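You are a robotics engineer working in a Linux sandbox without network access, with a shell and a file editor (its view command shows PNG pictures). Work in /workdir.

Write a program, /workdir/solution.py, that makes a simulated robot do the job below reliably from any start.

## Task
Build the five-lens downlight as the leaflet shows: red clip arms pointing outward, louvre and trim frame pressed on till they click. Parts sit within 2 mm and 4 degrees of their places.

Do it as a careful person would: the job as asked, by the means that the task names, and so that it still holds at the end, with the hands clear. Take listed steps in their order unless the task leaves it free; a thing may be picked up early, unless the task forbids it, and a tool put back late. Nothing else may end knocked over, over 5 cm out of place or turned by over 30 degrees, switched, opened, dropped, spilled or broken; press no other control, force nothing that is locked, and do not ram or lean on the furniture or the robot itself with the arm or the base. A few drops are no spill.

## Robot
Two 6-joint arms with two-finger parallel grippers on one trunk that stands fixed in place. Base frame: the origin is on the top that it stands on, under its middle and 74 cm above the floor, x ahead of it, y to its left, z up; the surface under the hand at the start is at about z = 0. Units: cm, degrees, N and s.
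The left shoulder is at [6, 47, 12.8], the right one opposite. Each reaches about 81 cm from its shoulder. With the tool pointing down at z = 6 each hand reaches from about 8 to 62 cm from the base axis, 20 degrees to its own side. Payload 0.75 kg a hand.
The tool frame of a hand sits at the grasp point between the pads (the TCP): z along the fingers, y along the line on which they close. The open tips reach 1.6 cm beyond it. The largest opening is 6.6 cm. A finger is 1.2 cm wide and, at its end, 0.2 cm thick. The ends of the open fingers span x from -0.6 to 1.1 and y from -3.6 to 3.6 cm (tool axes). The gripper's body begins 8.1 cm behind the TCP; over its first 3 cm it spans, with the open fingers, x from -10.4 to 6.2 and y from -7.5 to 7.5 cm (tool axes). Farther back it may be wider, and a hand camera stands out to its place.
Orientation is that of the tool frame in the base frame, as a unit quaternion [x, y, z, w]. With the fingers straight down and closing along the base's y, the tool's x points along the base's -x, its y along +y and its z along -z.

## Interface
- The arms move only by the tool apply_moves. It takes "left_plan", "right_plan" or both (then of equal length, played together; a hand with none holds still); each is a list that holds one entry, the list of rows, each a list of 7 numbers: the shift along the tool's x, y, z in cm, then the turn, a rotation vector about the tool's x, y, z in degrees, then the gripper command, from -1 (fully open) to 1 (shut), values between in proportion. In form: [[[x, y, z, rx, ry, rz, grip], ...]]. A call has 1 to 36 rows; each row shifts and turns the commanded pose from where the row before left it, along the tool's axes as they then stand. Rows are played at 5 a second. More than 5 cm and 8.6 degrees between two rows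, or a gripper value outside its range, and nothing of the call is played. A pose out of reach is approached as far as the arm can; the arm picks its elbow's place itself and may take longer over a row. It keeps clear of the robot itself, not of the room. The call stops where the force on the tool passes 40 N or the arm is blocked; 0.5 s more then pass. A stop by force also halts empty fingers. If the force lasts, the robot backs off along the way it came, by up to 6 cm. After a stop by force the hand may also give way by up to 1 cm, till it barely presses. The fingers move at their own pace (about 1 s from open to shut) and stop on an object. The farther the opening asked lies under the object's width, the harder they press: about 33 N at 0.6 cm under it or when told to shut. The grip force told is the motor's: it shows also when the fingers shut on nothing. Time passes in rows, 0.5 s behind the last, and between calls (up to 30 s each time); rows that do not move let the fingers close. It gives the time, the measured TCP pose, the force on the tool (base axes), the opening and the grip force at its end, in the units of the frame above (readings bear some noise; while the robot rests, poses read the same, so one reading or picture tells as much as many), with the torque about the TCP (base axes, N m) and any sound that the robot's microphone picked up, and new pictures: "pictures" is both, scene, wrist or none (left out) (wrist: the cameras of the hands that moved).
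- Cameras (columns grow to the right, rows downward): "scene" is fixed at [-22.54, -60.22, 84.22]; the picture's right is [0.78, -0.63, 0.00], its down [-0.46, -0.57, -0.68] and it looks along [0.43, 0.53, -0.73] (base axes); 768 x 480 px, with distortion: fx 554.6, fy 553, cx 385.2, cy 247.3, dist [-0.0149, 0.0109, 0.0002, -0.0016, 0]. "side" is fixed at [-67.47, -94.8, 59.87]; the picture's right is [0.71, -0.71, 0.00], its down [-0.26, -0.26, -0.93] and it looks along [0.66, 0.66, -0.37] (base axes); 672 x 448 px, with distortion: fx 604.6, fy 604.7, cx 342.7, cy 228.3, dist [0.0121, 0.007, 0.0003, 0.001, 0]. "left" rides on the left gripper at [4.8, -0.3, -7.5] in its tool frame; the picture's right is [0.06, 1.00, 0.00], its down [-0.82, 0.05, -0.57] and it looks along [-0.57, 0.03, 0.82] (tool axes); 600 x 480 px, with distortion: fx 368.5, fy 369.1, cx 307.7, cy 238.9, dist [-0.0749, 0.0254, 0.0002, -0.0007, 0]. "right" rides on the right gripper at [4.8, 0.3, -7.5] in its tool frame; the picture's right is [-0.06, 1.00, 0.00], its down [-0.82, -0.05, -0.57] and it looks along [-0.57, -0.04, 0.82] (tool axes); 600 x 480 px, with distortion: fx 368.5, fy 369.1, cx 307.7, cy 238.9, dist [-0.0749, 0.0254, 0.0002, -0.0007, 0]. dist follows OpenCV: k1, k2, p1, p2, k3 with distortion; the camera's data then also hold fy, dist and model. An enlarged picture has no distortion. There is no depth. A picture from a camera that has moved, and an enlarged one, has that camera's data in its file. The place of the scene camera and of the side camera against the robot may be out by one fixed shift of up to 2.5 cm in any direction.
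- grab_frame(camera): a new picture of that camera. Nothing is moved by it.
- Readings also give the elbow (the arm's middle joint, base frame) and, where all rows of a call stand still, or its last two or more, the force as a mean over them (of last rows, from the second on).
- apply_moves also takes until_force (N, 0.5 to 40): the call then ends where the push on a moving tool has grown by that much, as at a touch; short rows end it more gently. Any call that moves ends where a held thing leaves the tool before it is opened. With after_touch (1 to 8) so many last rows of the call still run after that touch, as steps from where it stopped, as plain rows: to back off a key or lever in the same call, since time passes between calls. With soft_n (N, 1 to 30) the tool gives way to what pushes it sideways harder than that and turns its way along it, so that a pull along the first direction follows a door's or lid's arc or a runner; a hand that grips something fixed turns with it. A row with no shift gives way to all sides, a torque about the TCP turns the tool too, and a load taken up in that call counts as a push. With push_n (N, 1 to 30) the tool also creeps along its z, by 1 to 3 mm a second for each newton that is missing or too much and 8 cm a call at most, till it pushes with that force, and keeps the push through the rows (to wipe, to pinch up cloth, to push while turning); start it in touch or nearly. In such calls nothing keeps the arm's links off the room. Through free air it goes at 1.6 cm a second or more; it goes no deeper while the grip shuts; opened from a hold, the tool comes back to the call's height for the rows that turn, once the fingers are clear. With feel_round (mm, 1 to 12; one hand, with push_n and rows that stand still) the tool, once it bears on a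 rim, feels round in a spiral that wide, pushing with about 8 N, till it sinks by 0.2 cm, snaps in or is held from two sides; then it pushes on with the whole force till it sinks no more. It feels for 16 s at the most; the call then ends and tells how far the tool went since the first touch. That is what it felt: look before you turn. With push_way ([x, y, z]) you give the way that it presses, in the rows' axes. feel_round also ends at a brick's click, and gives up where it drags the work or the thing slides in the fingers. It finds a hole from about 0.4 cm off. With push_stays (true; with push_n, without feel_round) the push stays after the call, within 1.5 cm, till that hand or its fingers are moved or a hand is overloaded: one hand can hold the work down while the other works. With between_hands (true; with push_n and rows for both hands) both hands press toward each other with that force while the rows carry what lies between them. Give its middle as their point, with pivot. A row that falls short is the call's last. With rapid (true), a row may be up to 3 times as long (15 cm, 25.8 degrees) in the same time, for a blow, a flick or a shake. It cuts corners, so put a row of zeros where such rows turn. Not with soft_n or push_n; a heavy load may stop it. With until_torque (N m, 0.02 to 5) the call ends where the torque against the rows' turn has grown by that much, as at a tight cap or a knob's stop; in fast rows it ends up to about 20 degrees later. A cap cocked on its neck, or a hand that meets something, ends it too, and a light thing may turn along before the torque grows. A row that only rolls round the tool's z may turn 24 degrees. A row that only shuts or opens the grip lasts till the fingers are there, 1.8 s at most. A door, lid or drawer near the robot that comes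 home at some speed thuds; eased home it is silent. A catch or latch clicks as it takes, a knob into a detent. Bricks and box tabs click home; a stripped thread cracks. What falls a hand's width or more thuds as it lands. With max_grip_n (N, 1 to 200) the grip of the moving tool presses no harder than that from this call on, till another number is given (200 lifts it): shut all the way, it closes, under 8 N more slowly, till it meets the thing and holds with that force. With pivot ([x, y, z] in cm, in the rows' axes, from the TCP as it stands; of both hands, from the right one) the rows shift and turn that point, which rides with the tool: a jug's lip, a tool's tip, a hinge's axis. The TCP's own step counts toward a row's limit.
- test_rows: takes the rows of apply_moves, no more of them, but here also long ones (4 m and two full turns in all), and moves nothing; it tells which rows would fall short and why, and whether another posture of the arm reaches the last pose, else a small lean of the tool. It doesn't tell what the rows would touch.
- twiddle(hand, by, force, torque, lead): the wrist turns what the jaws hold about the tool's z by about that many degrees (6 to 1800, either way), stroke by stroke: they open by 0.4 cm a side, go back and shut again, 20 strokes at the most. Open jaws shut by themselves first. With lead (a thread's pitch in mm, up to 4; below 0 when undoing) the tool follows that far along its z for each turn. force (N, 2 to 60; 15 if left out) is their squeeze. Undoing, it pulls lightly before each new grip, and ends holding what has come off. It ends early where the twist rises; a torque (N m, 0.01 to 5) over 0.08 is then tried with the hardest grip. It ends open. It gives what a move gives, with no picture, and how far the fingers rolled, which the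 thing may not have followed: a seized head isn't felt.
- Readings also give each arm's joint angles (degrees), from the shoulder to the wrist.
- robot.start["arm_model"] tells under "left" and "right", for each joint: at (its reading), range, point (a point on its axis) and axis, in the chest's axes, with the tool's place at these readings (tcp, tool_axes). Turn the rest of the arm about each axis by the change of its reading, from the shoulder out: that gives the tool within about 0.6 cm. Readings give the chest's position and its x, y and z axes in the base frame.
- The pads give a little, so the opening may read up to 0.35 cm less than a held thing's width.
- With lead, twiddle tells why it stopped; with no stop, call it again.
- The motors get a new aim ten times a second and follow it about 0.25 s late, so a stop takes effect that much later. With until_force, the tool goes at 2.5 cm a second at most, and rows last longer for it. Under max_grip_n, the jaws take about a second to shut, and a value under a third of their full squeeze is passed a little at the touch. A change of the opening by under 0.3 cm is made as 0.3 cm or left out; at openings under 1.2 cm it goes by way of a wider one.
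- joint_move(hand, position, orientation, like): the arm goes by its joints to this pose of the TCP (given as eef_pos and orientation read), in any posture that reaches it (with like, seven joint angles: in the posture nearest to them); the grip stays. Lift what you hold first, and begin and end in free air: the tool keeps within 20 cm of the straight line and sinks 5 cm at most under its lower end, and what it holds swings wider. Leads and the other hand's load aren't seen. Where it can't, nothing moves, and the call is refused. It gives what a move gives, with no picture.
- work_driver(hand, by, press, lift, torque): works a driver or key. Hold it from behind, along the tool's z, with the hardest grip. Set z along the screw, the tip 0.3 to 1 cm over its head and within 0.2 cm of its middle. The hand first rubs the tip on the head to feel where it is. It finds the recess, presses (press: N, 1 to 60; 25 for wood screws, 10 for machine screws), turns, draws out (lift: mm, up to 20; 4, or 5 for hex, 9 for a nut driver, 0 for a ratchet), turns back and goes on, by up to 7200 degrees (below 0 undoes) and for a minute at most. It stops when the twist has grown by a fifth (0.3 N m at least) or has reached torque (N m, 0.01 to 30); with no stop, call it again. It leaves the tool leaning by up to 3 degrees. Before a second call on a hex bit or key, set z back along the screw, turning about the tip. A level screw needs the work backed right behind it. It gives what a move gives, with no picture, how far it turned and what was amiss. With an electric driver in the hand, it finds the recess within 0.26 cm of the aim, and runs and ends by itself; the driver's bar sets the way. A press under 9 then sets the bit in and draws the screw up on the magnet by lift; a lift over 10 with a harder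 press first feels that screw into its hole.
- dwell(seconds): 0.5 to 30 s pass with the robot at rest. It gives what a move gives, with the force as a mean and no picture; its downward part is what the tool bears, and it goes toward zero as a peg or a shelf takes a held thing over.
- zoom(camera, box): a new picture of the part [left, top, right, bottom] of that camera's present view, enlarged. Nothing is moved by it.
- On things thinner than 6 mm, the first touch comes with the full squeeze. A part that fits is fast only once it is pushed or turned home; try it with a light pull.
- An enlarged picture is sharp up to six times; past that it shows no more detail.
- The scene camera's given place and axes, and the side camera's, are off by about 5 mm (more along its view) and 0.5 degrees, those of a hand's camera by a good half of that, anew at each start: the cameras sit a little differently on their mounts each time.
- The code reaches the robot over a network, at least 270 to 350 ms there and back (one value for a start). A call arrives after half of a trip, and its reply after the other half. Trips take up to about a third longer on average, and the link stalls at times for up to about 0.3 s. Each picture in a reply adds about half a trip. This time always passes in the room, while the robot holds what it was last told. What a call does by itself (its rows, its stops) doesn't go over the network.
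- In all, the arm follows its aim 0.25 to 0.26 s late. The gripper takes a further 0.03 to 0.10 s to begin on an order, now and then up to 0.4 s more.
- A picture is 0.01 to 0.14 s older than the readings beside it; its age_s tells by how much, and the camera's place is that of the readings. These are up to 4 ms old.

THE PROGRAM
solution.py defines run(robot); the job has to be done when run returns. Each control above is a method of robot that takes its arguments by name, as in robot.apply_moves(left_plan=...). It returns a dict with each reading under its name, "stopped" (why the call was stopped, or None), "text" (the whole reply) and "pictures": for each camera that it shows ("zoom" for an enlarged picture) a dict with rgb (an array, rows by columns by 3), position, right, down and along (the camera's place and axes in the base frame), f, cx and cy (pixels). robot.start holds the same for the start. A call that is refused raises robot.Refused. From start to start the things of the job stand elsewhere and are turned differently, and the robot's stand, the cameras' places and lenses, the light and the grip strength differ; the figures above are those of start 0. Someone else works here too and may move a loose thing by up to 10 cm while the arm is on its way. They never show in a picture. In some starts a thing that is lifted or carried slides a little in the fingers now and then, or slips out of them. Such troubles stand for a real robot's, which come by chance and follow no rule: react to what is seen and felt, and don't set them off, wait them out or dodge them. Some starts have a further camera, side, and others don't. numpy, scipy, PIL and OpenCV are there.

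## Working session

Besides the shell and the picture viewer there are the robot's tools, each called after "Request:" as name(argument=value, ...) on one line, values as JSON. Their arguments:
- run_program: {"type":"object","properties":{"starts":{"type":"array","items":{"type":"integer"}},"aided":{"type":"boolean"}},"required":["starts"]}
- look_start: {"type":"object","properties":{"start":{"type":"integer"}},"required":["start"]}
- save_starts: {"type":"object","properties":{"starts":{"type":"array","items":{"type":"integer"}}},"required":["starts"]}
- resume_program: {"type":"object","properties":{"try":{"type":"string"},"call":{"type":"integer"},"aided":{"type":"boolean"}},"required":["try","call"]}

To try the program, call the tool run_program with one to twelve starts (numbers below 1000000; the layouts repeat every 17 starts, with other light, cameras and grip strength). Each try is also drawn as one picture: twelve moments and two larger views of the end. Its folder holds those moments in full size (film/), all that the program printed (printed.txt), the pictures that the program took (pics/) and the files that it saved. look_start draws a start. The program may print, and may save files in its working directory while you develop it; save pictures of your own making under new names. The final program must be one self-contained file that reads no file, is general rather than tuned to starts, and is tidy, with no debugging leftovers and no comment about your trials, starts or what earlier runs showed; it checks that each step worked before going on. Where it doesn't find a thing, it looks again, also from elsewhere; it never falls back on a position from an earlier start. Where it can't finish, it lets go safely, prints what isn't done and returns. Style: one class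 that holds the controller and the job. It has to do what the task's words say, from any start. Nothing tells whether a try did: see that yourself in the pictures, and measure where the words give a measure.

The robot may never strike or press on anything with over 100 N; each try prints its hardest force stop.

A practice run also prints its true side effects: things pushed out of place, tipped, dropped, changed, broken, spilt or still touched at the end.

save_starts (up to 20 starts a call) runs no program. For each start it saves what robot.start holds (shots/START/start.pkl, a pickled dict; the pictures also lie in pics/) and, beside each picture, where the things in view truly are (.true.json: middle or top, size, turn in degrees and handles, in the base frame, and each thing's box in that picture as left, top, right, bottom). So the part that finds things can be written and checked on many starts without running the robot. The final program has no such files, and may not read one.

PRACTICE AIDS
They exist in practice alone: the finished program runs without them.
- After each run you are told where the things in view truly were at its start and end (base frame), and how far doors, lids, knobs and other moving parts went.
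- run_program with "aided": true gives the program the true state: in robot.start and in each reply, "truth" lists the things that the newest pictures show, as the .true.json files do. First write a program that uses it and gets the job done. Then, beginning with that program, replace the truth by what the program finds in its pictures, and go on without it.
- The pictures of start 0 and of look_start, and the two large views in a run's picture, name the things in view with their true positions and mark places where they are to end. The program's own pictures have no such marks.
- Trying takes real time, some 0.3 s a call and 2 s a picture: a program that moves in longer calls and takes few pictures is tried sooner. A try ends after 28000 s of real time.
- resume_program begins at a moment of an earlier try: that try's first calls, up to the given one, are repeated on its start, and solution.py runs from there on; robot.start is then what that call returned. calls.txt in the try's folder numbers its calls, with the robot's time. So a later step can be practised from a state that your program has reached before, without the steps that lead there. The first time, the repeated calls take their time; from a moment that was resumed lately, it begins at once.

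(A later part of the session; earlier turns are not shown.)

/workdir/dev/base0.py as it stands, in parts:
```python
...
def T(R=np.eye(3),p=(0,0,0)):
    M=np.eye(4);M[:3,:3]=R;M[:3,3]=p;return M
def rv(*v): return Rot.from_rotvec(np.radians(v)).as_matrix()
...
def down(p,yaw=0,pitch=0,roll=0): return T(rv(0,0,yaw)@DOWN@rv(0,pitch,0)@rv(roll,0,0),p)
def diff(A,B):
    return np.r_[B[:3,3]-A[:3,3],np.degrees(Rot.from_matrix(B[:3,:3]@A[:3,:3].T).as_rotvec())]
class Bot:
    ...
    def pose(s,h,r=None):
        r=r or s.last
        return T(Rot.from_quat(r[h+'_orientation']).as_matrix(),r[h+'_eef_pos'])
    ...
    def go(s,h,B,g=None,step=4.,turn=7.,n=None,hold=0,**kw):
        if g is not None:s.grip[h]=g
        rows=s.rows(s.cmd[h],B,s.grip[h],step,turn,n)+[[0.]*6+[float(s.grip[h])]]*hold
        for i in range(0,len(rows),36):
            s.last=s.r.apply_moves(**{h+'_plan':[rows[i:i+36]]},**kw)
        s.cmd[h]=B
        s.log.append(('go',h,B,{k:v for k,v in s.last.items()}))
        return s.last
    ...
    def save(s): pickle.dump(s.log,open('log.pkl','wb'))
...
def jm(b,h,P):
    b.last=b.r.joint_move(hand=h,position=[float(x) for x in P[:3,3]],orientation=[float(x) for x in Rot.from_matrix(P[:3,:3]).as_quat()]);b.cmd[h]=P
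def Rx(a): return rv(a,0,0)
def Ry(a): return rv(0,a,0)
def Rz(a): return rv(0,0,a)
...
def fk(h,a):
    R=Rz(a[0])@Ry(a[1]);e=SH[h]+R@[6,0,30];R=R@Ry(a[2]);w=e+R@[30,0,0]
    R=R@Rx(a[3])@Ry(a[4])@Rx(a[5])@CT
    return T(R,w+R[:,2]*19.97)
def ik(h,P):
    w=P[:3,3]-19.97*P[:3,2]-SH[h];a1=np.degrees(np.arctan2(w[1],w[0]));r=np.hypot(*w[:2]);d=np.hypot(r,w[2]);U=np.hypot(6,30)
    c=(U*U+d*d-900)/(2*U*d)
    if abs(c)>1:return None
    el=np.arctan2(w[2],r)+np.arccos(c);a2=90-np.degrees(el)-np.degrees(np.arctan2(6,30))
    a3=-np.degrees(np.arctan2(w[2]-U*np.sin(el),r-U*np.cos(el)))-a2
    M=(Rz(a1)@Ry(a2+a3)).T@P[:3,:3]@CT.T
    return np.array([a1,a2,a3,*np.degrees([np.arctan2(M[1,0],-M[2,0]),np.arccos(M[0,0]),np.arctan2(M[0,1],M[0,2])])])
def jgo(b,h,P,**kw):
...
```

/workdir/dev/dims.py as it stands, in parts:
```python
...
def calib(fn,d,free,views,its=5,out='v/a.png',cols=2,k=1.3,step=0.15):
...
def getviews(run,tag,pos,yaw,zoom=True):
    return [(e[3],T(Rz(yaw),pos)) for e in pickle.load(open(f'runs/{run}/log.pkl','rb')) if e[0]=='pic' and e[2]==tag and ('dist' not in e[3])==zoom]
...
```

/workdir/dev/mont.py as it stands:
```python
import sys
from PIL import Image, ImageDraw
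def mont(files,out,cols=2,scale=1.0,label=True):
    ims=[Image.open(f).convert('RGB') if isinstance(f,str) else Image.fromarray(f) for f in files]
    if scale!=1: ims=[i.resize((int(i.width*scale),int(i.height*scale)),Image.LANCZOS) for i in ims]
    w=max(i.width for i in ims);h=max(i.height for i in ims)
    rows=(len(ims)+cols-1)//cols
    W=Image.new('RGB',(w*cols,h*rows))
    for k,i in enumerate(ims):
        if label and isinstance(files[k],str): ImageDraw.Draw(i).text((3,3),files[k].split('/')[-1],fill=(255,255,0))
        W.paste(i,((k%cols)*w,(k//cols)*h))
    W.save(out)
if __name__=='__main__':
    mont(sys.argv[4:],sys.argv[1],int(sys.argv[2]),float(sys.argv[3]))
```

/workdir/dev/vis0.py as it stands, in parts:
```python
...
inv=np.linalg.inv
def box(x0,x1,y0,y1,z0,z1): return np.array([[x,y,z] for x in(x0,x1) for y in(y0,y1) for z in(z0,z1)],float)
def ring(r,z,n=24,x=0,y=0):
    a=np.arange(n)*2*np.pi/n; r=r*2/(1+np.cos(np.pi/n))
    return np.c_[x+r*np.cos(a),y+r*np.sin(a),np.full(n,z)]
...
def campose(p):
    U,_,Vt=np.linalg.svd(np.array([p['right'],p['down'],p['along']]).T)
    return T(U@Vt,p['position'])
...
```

```bash
cd /workdir; cat dev/base0.py > solution.py; cat >> solution.py <<'E'
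def run(robot):
    b=Bot(robot)
    L='left';R='right';rng=np.random.default_rng(0)
    try:
        jgo(b,R,down([36,-47,22]));h=L
        jm(b,h,down([30,8,16],-60));print(b.last['text'])
        P=[down(np.array([30,8,16])+rng.uniform(-.5,.5,3),-60+rng.uniform(-2,2),rng.uniform(-2,2),rng.uniform(-2,2)) for k in range(60)]
        for p in P: b.go(h,p,n=1,hold=1)
        for p in P[:20][::-1]: b.go(h,p,n=1,hold=1)
        for p in P[:20]: b.go(h,p,n=4,hold=1)
        for p in P[:20]: b.go(h,T(p[:3,:3],p[:3,3]+[.2,.2,0]),n=1,hold=1)
        for p in P[:20]: b.go(h,p@T(Rz(.03)),n=1,hold=1)
    finally: b.save()
E
cat > dev/an3.py <<'E'
from dims import *
from base0 import ik,fk
import glob
np.set_printoptions(precision=2,suppress=True,linewidth=200)
log=pickle.load(open(sorted(glob.glob('runs/*'))[-1]+'/log.pkl','rb'));h='left'
C=[e[2] for e in log]
q=np.array([e[3]['left_joint angles'] for e in log]);c=np.array([ik(h,p) for p in C]);y=q[:,5]-c[:,4];y3=-q[:,4]-c[:,3]
for v in(y,y3):
    print(v[:20]);print(v[60:80][::-1]);print(v[80:100]);print(v[100:120]);print(v[120:140]);print(v.std())
def hyp(kind,R,k):
    r=Rot.from_matrix(R)
    if kind=='rv':return Rot.from_rotvec(np.round(r.as_rotvec()/k)*k).as_matrix()
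    if kind=='q':return Rot.from_quat(np.round(r.as_quat()/k)*k).as_matrix()
    if kind=='m':
        U,_,V=np.linalg.svd(np.round(R/k)*k);return U@V
    if kind=='e':return Rot.from_euler('xyz',np.round(r.as_euler('xyz')/k)*k).as_matrix()
for kind in('rv','q','m','e'):
    print(kind,np.array([np.corrcoef(y,(np.array([ik(h,T(hyp(kind,p[:3,:3],k),p[:3,3])) for p in C])-c)[:,4])[0,1] for k in(.02,.01,.005,np.radians(1),np.radians(.5))]))
print('corr with step',np.corrcoef(y[1:],np.sign(np.diff(c[:,4])))[0,1],np.corrcoef(y3[1:],np.sign(np.diff(c[:,3])))[0,1])
E
```

```text
(no output)
```

Request:
run_program(starts=[17])

```text
start 17: the program ran to its end; ended at 199 s after 142 calls; force stops 0; side effects: none; picture: runs/010_start17/film.png
truly, at the start (base frame, cm): narrow downlight body middle [19.3, -1.9, 1.4], turned -176.0 degrees; wide led board middle [21.5, 24.2, 1.7], turned -90.0 degrees; lens carrier middle [-2.5, -23.9, 0.7], turned 152.0 degrees; cone lens middle [33.3, 24.7, 0.8], turned -153.0 degrees; cone lens middle [7.9, 21.8, 0.8], turned -21.0 degrees; cone lens middle [14.9, 16.2, 1.4], turned 179.0 degrees; cone lens middle [9.2, 16.6, 0.8], turned -97.0 degrees; cone lens middle [35.4, -5.0, 0.8], turned -3.0 degrees; spring clip middle [31.1, 44.5, 0.3], turned 49.0 degrees; spring clip middle [30.6, 14.2, 1.1], turned 173.0 degrees; glare louvre middle [9.2, -9.7, 1.3], turned -2.0 degrees; trim frame middle [25.9, -16.0, 0.6], turned -78.0 degrees; kitting board middle [21.5, 24.2, 1.0], turned -90.0 degrees
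truly, at the end (base frame, cm): narrow downlight body middle [19.3, -1.9, 1.4], turned -176.0 degrees; wide led board middle [21.5, 24.2, 1.7], turned -90.0 degrees; lens carrier middle [-2.5, -23.9, 0.7], turned 152.0 degrees; cone lens middle [33.3, 24.7, 0.8], turned -153.0 degrees; cone lens middle [7.9, 21.8, 0.8], turned -21.0 degrees; cone lens middle [14.9, 16.2, 1.4], turned 179.0 degrees; cone lens middle [9.2, 16.6, 0.8], turned -97.0 degrees; cone lens middle [35.4, -5.0, 0.8], turned -3.0 degrees; spring clip middle [31.1, 44.5, 0.3], turned 49.0 degrees; spring clip middle [30.6, 14.2, 1.1], turned 173.0 degrees; glare louvre middle [9.2, -9.7, 1.3], turned -2.0 degrees; trim frame middle [25.9, -16.0, 0.6], turned -78.0 degrees; kitting board middle [21.5, 24.2, 1.0], turned -90.0 degrees; leaflet middle [51.2, -1.3, 13.3], turned -92.0 degrees
time_s: 3.2
left_eef_pos: [29.78, 8.39, 15.12]
left_orientation: [0.497, 0.868, 0.006, -0.015]
left_wrist_force: [-5.3, 8.7, -2.2]
left_torque: [0.09, 0.08, 0.11]
left_finger_gap: 6.6
left_grasp_force: 0.1
left_joint angles: [58.3, 20.8, 0.0, 76.3, 0.2, 84.8, -1.3]
left_elbow: [14.51, 33.19, 38.71]
right_eef_pos: [36.27, -46.97, 21.96]
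right_orientation: [-0.001, 1.0, -0.002, -0.002]
right_wrist_force: [6.0, 0.1, 1.8]
right_torque: [0.06, -0.08, 0.04]
right_finger_gap: 6.6
right_grasp_force: 0.2
right_joint angles: [0.1, -10.5, 0.0, 103.3, -0.2, 87.5, 0.0]
right_elbow: [6.4, -47.0, 43.42]
chest position: [0.02, 0.01, 12.81]
chest axes: [[1.0, 0.0, 0.0], [0.0, 1.0, 0.0], [0.0, 0.0, 1.0]]
```

```bash
cd /workdir; python3 dev/an3.py
```

```text
[-0.23  0.15 -0.2   0.24 -0.18  0.45  0.46  0.44 -0.22  0.47  0.14  0.01  0.21  0.24  0.54 -0.11  0.07  0.29  0.23 -0.04]
[-0.03 -0.05 -0.1   0.34 -0.18 -0.05  0.16  0.04 -0.22  0.07  0.44  0.41  0.51  0.34  0.64 -0.01 -0.13  0.19  0.23 -0.14]
[-0.03  0.05 -0.   -0.06  0.12  0.35  0.06  0.24  0.18  0.27 -0.06  0.21 -0.09  0.04  0.74 -0.21  0.57  0.39  0.23 -0.04]
[ 0.53  0.34 -0.02  0.41  0.19  0.33 -0.06  0.4   0.37  0.56  0.11  0.16  0.16  0.7   0.3   0.24  0.15  0.34  0.12  0.05]
[0.47 0.15 0.1  0.74 0.12 0.35 0.46 0.64 0.38 0.37 0.14 0.21 0.51 0.04 0.34 0.09 0.17 0.39 0.33 0.16]
0.2269860154842015
[ 0.06 -0.28  0.19  0.05  0.1  -0.36  0.07  0.1  -0.01 -0.02  0.21  0.18 -0.14 -0.06 -0.17  0.08 -0.28  0.24 -0.28 -0.  ]
[ 0.06 -0.18 -0.21  0.25  0.4   0.14 -0.23  0.1   0.09 -0.32  0.01  0.08  0.36 -0.06 -0.17  0.08 -0.18  0.14 -0.28 -0.1 ]
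[ 0.06 -0.08  0.29  0.05  0.1  -0.06 -0.03  0.1  -0.11  0.08  0.41  0.18  0.16  0.04 -0.07  0.18 -0.38  0.04 -0.08  0.1 ]
[ 0.05 -0.29  0.18  0.05  0.1   0.04  0.17  0.21 -0.02 -0.01  0.32 -0.13  0.16 -0.06 -0.06  0.06  0.02  0.15 -0.08  0.09]
[ 0.16 -0.08  0.19  0.05  0.1  -0.26 -0.23  0.2  -0.21 -0.02  0.31  0.18  0.06 -0.06 -0.17  0.08 -0.18  0.14 -0.28  0.2 ]
0.17250325883466794
rv [-0.14 -0.02  0.07  0.03 -0.22]
q [-0.08  0.09  0.05  0.1   0.03]
m [-0.02 -0.    0.08  0.    0.08]
e [ 0.1  -0.02 -0.01  0.02 -0.04]
corr with step -0.4579010036644193 -0.7070968811626664
```

```bash
cd /workdir; cat > dev/an4.py <<'E'
from dims import *
from base0 import ik,fk
import glob,itertools
np.set_printoptions(precision=2,suppress=True,linewidth=200)
log=pickle.load(open('runs/010_start17/log.pkl','rb'));h='left'
C=[e[2] for e in log]
q=np.array([e[3]['left_joint angles'] for e in log]);c=np.array([ik(h,p) for p in C]);y=q[:,5]-c[:,4];y3=-q[:,4]-c[:,3]
def res(y,j,k):
    s=np.r_[0,np.sign(np.diff(q[:,k]))];A=np.c_[s,np.ones(len(s))];x=np.linalg.lstsq(A,y,rcond=None)[0];print(x);return y-A@x
y=res(y,4,5);y3=res(y3,3,4);print(y.std(),y3.std())
for v in(y,y3):print(np.corrcoef([v[:20],v[60:80][::-1],v[80:100],v[100:120],v[120:140]]))
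print(np.corrcoef(y[1:],np.diff(c,axis=0).T)[0],np.corrcoef(y3[1:],np.diff(c,axis=0).T)[0])
R=Rot.from_matrix([p[:3,:3] for p in C]);G=Rot.create_group('O');out=[]
for wy in range(0,360,90):
  W=Rot.from_euler('z',wy,degrees=True)
  for gi in range(24):
    r=W*R*G[gi]
    for k in(.02,.01,.005):
      U,_,V=np.linalg.svd(np.round(r.as_matrix()/k)*k)
      for kind,r2 in(('rv',Rot.from_rotvec(np.round(r.as_rotvec()/k)*k)),('q',Rot.from_quat(np.round(r.as_quat()/k)*k)),('m',Rot.from_matrix(U@V))):
        e=np.degrees((W.inv()*r2*r.inv()*W).as_rotvec());a=np.radians(-58)
        out.append((abs(np.corrcoef(y,e@[-np.sin(a),np.cos(a),0])[0,1]),abs(np.corrcoef(y3,e@[np.cos(a),np.sin(a),0])[0,1]),wy,gi,k,kind))
print(sorted(out,key=lambda t:-t[0]-t[1])[:4])
E
python3 dev/an4.py 2>&1 | grep -v Warn
```

```text
[-0.1   0.19]
[0.12 0.02]
0.20545454158814935 0.1270578169675765
[[ 1.    0.44  0.25  0.03  0.27]
 [ 0.44  1.    0.01 -0.05  0.09]
 [ 0.25  0.01  1.   -0.09 -0.21]
 [ 0.03 -0.05 -0.09  1.    0.03]
 [ 0.27  0.09 -0.21  0.03  1.  ]]
[[ 1.   -0.1   0.24  0.1   0.35]
 [-0.1   1.   -0.08  0.16  0.01]
 [ 0.24 -0.08  1.   -0.02  0.49]
 [ 0.1   0.16 -0.02  1.   -0.2 ]
 [ 0.35  0.01  0.49 -0.2   1.  ]]
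[ 1.   -0.13 -0.14  0.14  0.1  -0.14 -0.07] [ 1.    0.2   0.08 -0.07 -0.23  0.    0.08]
[(np.float64(0.12890542881918587), np.float64(0.24470733483837473), 270, 12, 0.02, 'rv'), (np.float64(0.12890542881918604), np.float64(0.24470733483837323), 90, 19, 0.02, 'rv'), (np.float64(0.1289054288191835), np.float64(0.24470733483837342), 180, 5, 0.02, 'rv'), (np.float64(0.1289054288191835), np.float64(0.24470733483837281), 0, 6, 0.02, 'rv')]
```

```bash
cd /workdir; cat dev/base0.py > solution.py; cat >> solution.py <<'E'
BAND=np.array([.33,.7,.5,.1,.1,.3])
def run(robot):
    b=Bot(robot)
    L='left';R='right';rng=np.random.default_rng(0);h=L
    def joints():
        q=np.array(b.last[h+'_joint angles'])[[0,1,3,4,5,6]]*[-1,1,1,-1,1,-1]-[0,0,90,0,0,0]
        return q
    def jacob(a):
        P=fk(h,a);return np.array([diff(P,fk(h,a+1e-3*e))/1e-3 for e in np.eye(6)]).T
    jgo(b,R,down([36,-47,22]));jgo(b,h,down([24,0,12],-10))
    u=np.zeros(6)
    def send(C,hold=1):
        nonlocal u
        c0=ik(h,b.cmd[h]);q0=ik(h,b.pose(h));b.go(h,C,n=1,hold=hold)
        u=np.clip(u+ik(h,C)-c0-(ik(h,b.pose(h))-q0),-BAND,BAND)
    for var in(1,2,3,4):
        its=[];desc=[]
        for trial in range(8):
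            b.go(h,down([24,0,13],-10));send(down([24,0,11],-10))
            G=down(np.array([24,0,10.5])+rng.uniform(-.4,.4,3),-10+rng.uniform(-1.5,1.5));tr=[]
            for it in range(12):
                e=diff(b.pose(h),G);tr.append(np.hypot(*e[:2]))
                if np.hypot(*e[:2])<.045 and abs(e[5])<.25 and abs(e[2])<.2 and np.abs(e[3:5]).max()<1.2:break
                C=b.cmd[h]
                if var==1:
                    r=np.where(np.abs(e[3:])>[.7,.7,.15],e[3:],0);send(T(rv(*r)@C[:3,:3],C[:3,3]+e[:3]))
                else:
                    a=ik(h,b.pose(h));J=jacob(a)
                    if var==2: dq=np.linalg.solve(J,e)
                    else:
                        w=np.array([30,30,6,1,1,5.]);e2=e.copy();e2[2:5]-=np.clip(e2[2:5],[-.08,-.4,-.4],[.08,.4,.4])
                        A=J*w[:,None];dq=np.linalg.solve(A.T@A+np.diag([1,8,4,1,1,.2]),A.T@(w*e2))
                    k=np.clip(np.abs(dq)/np.array([.04,.08,.08,.08,.08,.12]),0,1)**2
                    if var==4:
                        dc=dq+k*(BAND*np.sign(dq)-u);dc[3:5]=dq[3:5]*.8
                    else: dc=dq+k*(BAND*np.sign(dq)-u)*.85
                    send(fk(h,ik(h,C)+dc))
            its.append(it)
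            P0=b.pose(h)
            for k in range(3):
                C=b.cmd[h].copy();C[2,3]-=.3;send(C);desc.append(diff(P0,b.pose(h)))
            print(var,np.array(tr),'desc',desc[-1])
        print('VAR',var,its)
E

```

```text
(no output)
```

Request:
run_program(starts=[17])

```text
start 17: the program ran to its end; ended at 564 s after 431 calls; force stops 0; side effects: none; picture: runs/011_start17/film.png
truly, at the start (base frame, cm): narrow downlight body middle [19.3, -1.9, 1.4], turned -176.0 degrees; wide led board middle [21.5, 24.2, 1.7], turned -90.0 degrees; lens carrier middle [-2.5, -23.9, 0.7], turned 152.0 degrees; cone lens middle [33.3, 24.7, 0.8], turned -153.0 degrees; cone lens middle [7.9, 21.8, 0.8], turned -21.0 degrees; cone lens middle [14.9, 16.2, 1.4], turned 179.0 degrees; cone lens middle [9.2, 16.6, 0.8], turned -97.0 degrees; cone lens middle [35.4, -5.0, 0.8], turned -3.0 degrees; spring clip middle [31.1, 44.5, 0.3], turned 49.0 degrees; spring clip middle [30.6, 14.2, 1.1], turned 173.0 degrees; glare louvre middle [9.2, -9.7, 1.3], turned -2.0 degrees; trim frame middle [25.9, -16.0, 0.6], turned -78.0 degrees; kitting board middle [21.5, 24.2, 1.0], turned -90.0 degrees
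truly, at the end (base frame, cm): narrow downlight body middle [19.3, -1.9, 1.4], turned -176.0 degrees; wide led board middle [21.5, 24.2, 1.7], turned -90.0 degrees; lens carrier middle [-2.5, -23.9, 0.7], turned 152.0 degrees; cone lens middle [33.3, 24.7, 0.8], turned -153.0 degrees; cone lens middle [7.9, 21.8, 0.8], turned -21.0 degrees; cone lens middle [14.9, 16.2, 1.4], turned 179.0 degrees; cone lens middle [9.2, 16.6, 0.8], turned -97.0 degrees; cone lens middle [35.4, -5.0, 0.8], turned -3.0 degrees; spring clip middle [31.1, 44.5, 0.3], turned 49.0 degrees; spring clip middle [30.6, 14.2, 1.1], turned 173.0 degrees; glare louvre middle [9.2, -9.7, 1.3], turned -2.0 degrees; trim frame middle [25.9, -16.0, 0.6], turned -78.0 degrees; kitting board middle [21.5, 24.2, 1.0], turned -90.0 degrees; leaflet middle [51.2, -1.3, 13.3], turned -92.0 degrees
c [ 0.   -0.03 -0.5  -0.35 -0.09  0.  ]
1 [0.12 0.12 0.07 0.14 0.17 0.11 0.3  0.13 0.14 0.08 0.11 0.01] desc [ 0.08 -0.25 -0.5  -0.7  -0.18 -0.  ]
1 [0.2  0.06 0.05 0.28 0.14 0.04] desc [ 0.16 -0.37 -0.08 -1.19 -0.47  0.  ]
VAR 1 [10, 11, 11, 11, 11, 11, 11, 5]
2 [0.68 0.13 0.16 0.15 0.27 0.15 0.05 0.04] desc [ 0.12 -0.36 -0.03 -1.07 -0.36  0.  ]
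2 [0.38 0.29 0.31 0.15 0.08 0.14 0.15 0.05 0.06 0.08 0.04] desc [ 0.07 -0.38 -0.08 -1.19 -0.47  0.  ]
2 [0.25 0.12 0.24 0.06 0.02] desc [ 0.04 -0.14 -0.38 -0.6  -0.29  0.  ]
2 [0.44 0.17 0.25 0.07 0.09 0.08 0.14 0.07 0.02 0.2  0.1  0.06] desc [ 0.04  0.   -0.48 -0.35 -0.09 -0.  ]
2 [0.65 0.18 0.3  0.07 0.05 0.02] desc [ 0.    0.03 -0.69 -0.11  0.01 -0.  ]
2 [0.25 0.24 0.21 0.09 0.05 0.1  0.04] desc [ 0.15 -0.26 -0.17 -0.97 -0.48 -0.11]
2 [0.49 0.24 0.28 0.16 0.08 0.05 0.18 0.14 0.13 0.08 0.13 0.2 ] desc [ 0.18 -0.43  0.05 -1.44 -0.55  0.  ]
2 [0.39 0.15 0.19 0.24 0.14 0.08 0.07 0.09 0.06 0.01] desc [ 0.17 -0.2  -0.28 -0.83 -0.27 -0.  ]
VAR 2 [7, 10, 4, 11, 5, 6, 11, 9]
3 [0.3  0.11 0.08 0.1  0.14 0.05 0.08 0.02] desc [ 0.02  0.02 -0.56 -0.24 -0.1   0.11]
3 [0.4  0.28 0.31 0.07 0.07 0.13 0.16 0.09 0.17 0.17 0.07 0.08] desc [ 0.09 -0.23 -0.42 -0.83 -0.28 -0.  ]
3 [0.65 0.54 0.48 0.09 0.04] desc [-0.04  0.   -0.69 -0.35 -0.08  0.  ]
3 [0.46 0.15 0.1  0.1  0.07 0.1  0.04] desc [ 0.05  0.03 -0.47 -0.34  0.03  0.12]
3 [0.23 0.28 0.31 0.16 0.13 0.15 0.14 0.12 0.05 0.08 0.03] desc [ 0.09 -0.13 -0.42 -0.7  -0.18  0.12]
3 [0.49 0.5  0.51 0.04] desc [ 0.04 -0.04 -0.45 -0.59 -0.18 -0.12]
3 [0.51 0.05 0.12 0.11 0.06 0.06 0.07 0.04] desc [-0.03 -0.08 -0.63 -0.48 -0.31 -0.  ]
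3 [0.53 0.24 0.13 0.02 0.03 0.09 0.07 0.06 0.08 0.18 0.08 0.1 ] desc [-0.01 -0.05 -0.45 -0.35 -0.09 -0.11]
VAR 3 [7, 11, 4, 6, 10, 3, 7, 11]
4 [0.54 0.18 0.15 0.07 0.11 0.09 0.03 0.03 0.11 0.02] desc [-0.02 -0.02 -0.47 -0.23  0.02  0.  ]
4 [0.26 0.21 0.1  0.07 0.12 0.08 0.05 0.02] desc [ 0.01 -0.07 -0.47 -0.47 -0.08 -0.  ]
4 [0.25 0.16 0.06 0.1  0.15 0.04] desc [ 0.1  -0.2  -0.35 -0.72 -0.4  -0.12]
4 [0.43 0.3  0.19 0.12 0.09 0.06 0.05 0.01] desc [ 0.11  0.04 -0.53 -0.36 -0.19 -0.  ]
4 [0.36 0.02 0.17 0.15 0.07 0.08 0.08 0.02] desc [ 0.11 -0.12 -0.39 -0.6  -0.29  0.11]
4 [0.49 0.13 0.27 0.09 0.03] desc [-0.04  0.08 -0.86  0.   -0.   -0.11]
4 [0.41 0.47 0.31 0.07 0.07 0.08 0.11 0.09 0.07 0.14 0.12 0.12] desc [ 0.02  0.08 -0.78 -0.24 -0.09 -0.  ]
4 [0.27 0.24 0.11 0.12 0.05 0.1  0.02] desc [ 0.06 -0.25 -0.42 -0.96 -0.37 -0.01]
VAR 4 [9, 7, 5, 7, 7, 4, 11, 6]
```

```bash
cd /workdir; cat $(ls -d runs/* | tail -1)/printed.txt | head -27
```

```text
1 [0.32 0.12 0.1  0.07 0.19 0.14 0.2  0.11 0.11 0.1  0.03] desc [ 0.09 -0.04 -0.39 -0.36 -0.19  0.12]
1 [0.35 0.12 0.29 0.13 0.12 0.25 0.26 0.19 0.15 0.08 0.18 0.2 ] desc [ 0.09 -0.3  -0.46 -0.84 -0.39 -0.  ]
1 [0.54 0.07 0.19 0.23 0.13 0.08 0.12 0.16 0.1  0.34 0.2  0.2 ] desc [ 0.03 -0.36 -0.45 -0.72 -0.27 -0.11]
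1 [0.54 0.28 0.05 0.12 0.14 0.16 0.14 0.12 0.06 0.13 0.15 0.33] desc [ 0.03  0.04 -0.5  -0.37 -0.19 -0.11]
1 [0.25 0.05 0.38 0.12 0.19 0.19 0.16 0.17 0.14 0.17 0.17 0.31] desc [ 0.07 -0.25 -0.39 -0.72 -0.28 -0.12]
1 [0.93 0.05 0.08 0.15 0.14 0.19 0.07 0.06 0.07 0.06 0.16 0.15] desc [ 0.   -0.03 -0.5  -0.35 -0.09  0.  ]
1 [0.12 0.12 0.07 0.14 0.17 0.11 0.3  0.13 0.14 0.08 0.11 0.01] desc [ 0.08 -0.25 -0.5  -0.7  -0.18 -0.  ]
1 [0.2  0.06 0.05 0.28 0.14 0.04] desc [ 0.16 -0.37 -0.08 -1.19 -0.47  0.  ]
VAR 1 [10, 11, 11, 11, 11, 11, 11, 5]
2 [0.68 0.13 0.16 0.15 0.27 0.15 0.05 0.04] desc [ 0.12 -0.36 -0.03 -1.07 -0.36  0.  ]
2 [0.38 0.29 0.31 0.15 0.08 0.14 0.15 0.05 0.06 0.08 0.04] desc [ 0.07 -0.38 -0.08 -1.19 -0.47  0.  ]
2 [0.25 0.12 0.24 0.06 0.02] desc [ 0.04 -0.14 -0.38 -0.6  -0.29  0.  ]
2 [0.44 0.17 0.25 0.07 0.09 0.08 0.14 0.07 0.02 0.2  0.1  0.06] desc [ 0.04  0.   -0.48 -0.35 -0.09 -0.  ]
2 [0.65 0.18 0.3  0.07 0.05 0.02] desc [ 0.    0.03 -0.69 -0.11  0.01 -0.  ]
2 [0.25 0.24 0.21 0.09 0.05 0.1  0.04] desc [ 0.15 -0.26 -0.17 -0.97 -0.48 -0.11]
2 [0.49 0.24 0.28 0.16 0.08 0.05 0.18 0.14 0.13 0.08 0.13 0.2 ] desc [ 0.18 -0.43  0.05 -1.44 -0.55  0.  ]
2 [0.39 0.15 0.19 0.24 0.14 0.08 0.07 0.09 0.06 0.01] desc [ 0.17 -0.2  -0.28 -0.83 -0.27 -0.  ]
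VAR 2 [7, 10, 4, 11, 5, 6, 11, 9]
3 [0.3  0.11 0.08 0.1  0.14 0.05 0.08 0.02] desc [ 0.02  0.02 -0.56 -0.24 -0.1   0.11]
3 [0.4  0.28 0.31 0.07 0.07 0.13 0.16 0.09 0.17 0.17 0.07 0.08] desc [ 0.09 -0.23 -0.42 -0.83 -0.28 -0.  ]
3 [0.65 0.54 0.48 0.09 0.04] desc [-0.04  0.   -0.69 -0.35 -0.08  0.  ]
3 [0.46 0.15 0.1  0.1  0.07 0.1  0.04] desc [ 0.05  0.03 -0.47 -0.34  0.03  0.12]
3 [0.23 0.28 0.31 0.16 0.13 0.15 0.14 0.12 0.05 0.08 0.03] desc [ 0.09 -0.13 -0.42 -0.7  -0.18  0.12]
3 [0.49 0.5  0.51 0.04] desc [ 0.04 -0.04 -0.45 -0.59 -0.18 -0.12]
3 [0.51 0.05 0.12 0.11 0.06 0.06 0.07 0.04] desc [-0.03 -0.08 -0.63 -0.48 -0.31 -0.  ]
3 [0.53 0.24 0.13 0.02 0.03 0.09 0.07 0.06 0.08 0.18 0.08 0.1 ] desc [-0.01 -0.05 -0.45 -0.35 -0.09 -0.11]
VAR 3 [7, 11, 4, 6, 10, 3, 7, 11]
```

```bash
cd /workdir; cat > dev/dims2.py <<'E'
from dims import *
import json
from PIL import Image
def load(f):
    p=json.load(open(f+'.json'));p={k:(np.array(v) if isinstance(v,list) else v) for k,v in p.items()};p['rgb']=np.array(Image.open(f+'.png').convert('RGB'));return p
ST=(170,160,145);RED=(225,65,45)
def lens(d):
    return [(np.vstack([ring(1.2,d['z1']),ring(1.2,1.6)]),(235,240,240)),(np.vstack([ring(d['r0'],d['z0']),ring(d['r1'],d['z1'])]),(190,200,195))]
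def clip(d):
    R=Ry(-d['a']*10);o=np.array([0,0,d['az']])
    s=[(np.vstack([ring(d['r'],-d['cw']/2,16),ring(d['r'],d['cw']/2,16)])@Rx(90).T,ST),
       (box(d['bx']-d['bt']/2,d['bx']+d['bt']/2,-d['bw']/2,d['bw']/2,-d['bl'],0),(150,165,140)),
       (box(d['s0'],d['s1'],-.85,.85,-d['st']/2,d['st']/2)@R.T+o,RED)]
    for g in(1,-1): s.append((box(0,d['s0'],g*(d['wy']-.075),g*(d['wy']+.075),-.075,.075)@R.T+o,ST))
    return s
if __name__=='__main__':
    P='runs/004_start0/pics/'
    V=[(load(P+'%03d_zoom'%k),T(Rz(49)@Ry(31),[31.1,44.5,0])@T(p=[-1.3,0,.4])@T(p=[-.5,0,.7])) for k in(6,12,18)]
    d=dict(r=.39,cw=1.6,bx=0,bt=.15,bw=1.3,bl=1.9,s0=2.1,s1=3.6,st=.4,a=.5,az=0.,wy=.65)
    Ms=calib(clip,d,[k for k in d if k not in('bt',)],V,14,'v/a.png',3,1.2,.06)
    for (p,Wp),M in zip(V,Ms): print(campose(p)@M)
    V=[(load(P+'%03d_zoom'%k),T(p=[33.3,24.7,0])) for k in(24,30)]
    d=dict(z1=1.,r0=.45,r1=.97,z0=0)
    Ms=calib(lens,d,['z1','r0','r1'],V,10,'v/b.png',3,1.2,.1)
    V=getviews('007_start9','board',[26.5,24.2,1.5],-90);d=dict(L=13.6,W=2.6,H=.16,r=.22,h=.3,p=2.7)
    Ms=calib(board,d,['L','W','H','r','h'],V,8,'v/c.png',3,1.2,.1)
    mont(['v/a.png','v/b.png','v/c.png'],'v/d.png',1,label=False)
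E
python3 dev/dims2.py
```

```text
{'r': '0.479+-0.001', 'cw': '1.606+-0.003', 'bx': '-0.221+-0.005', 'bw': '1.426+-0.004', 'bl': '1.694+-0.008', 's0': '2.013+-0.003', 's1': '3.529+-0.005', 'st': '0.288+-0.002', 'a': '-0.137+-0.024', 'az': '0.357+-0.003', 'wy': '0.649+-0.001'} med res 0.208157471528307
[[ 0.58 -0.75  0.3  29.89]
 [ 0.69  0.65  0.3  44.12]
 [-0.42  0.04  0.91  1.41]
 [ 0.    0.    0.    1.  ]]
[[ 0.59 -0.75  0.29 30.27]
 [ 0.69  0.66  0.31 43.56]
 [-0.42  0.01  0.91  0.89]
 [ 0.    0.    0.    1.  ]]
[[ 0.59 -0.77  0.26 30.36]
 [ 0.71  0.64  0.3  43.72]
 [-0.4   0.    0.92  1.1 ]
 [ 0.    0.    0.    1.  ]]
{'z1': '1.032+-0.003', 'r0': '0.473+-0.009', 'r1': '0.918+-0.049'} med res 0.2760871866360536
{'L': '13.607+-0.006', 'W': '2.612+-0.002', 'H': '0.005+-0.005', 'r': '0.286+-0.001', 'h': '0.129+-0.006'} med res 0.10223936161194662
```

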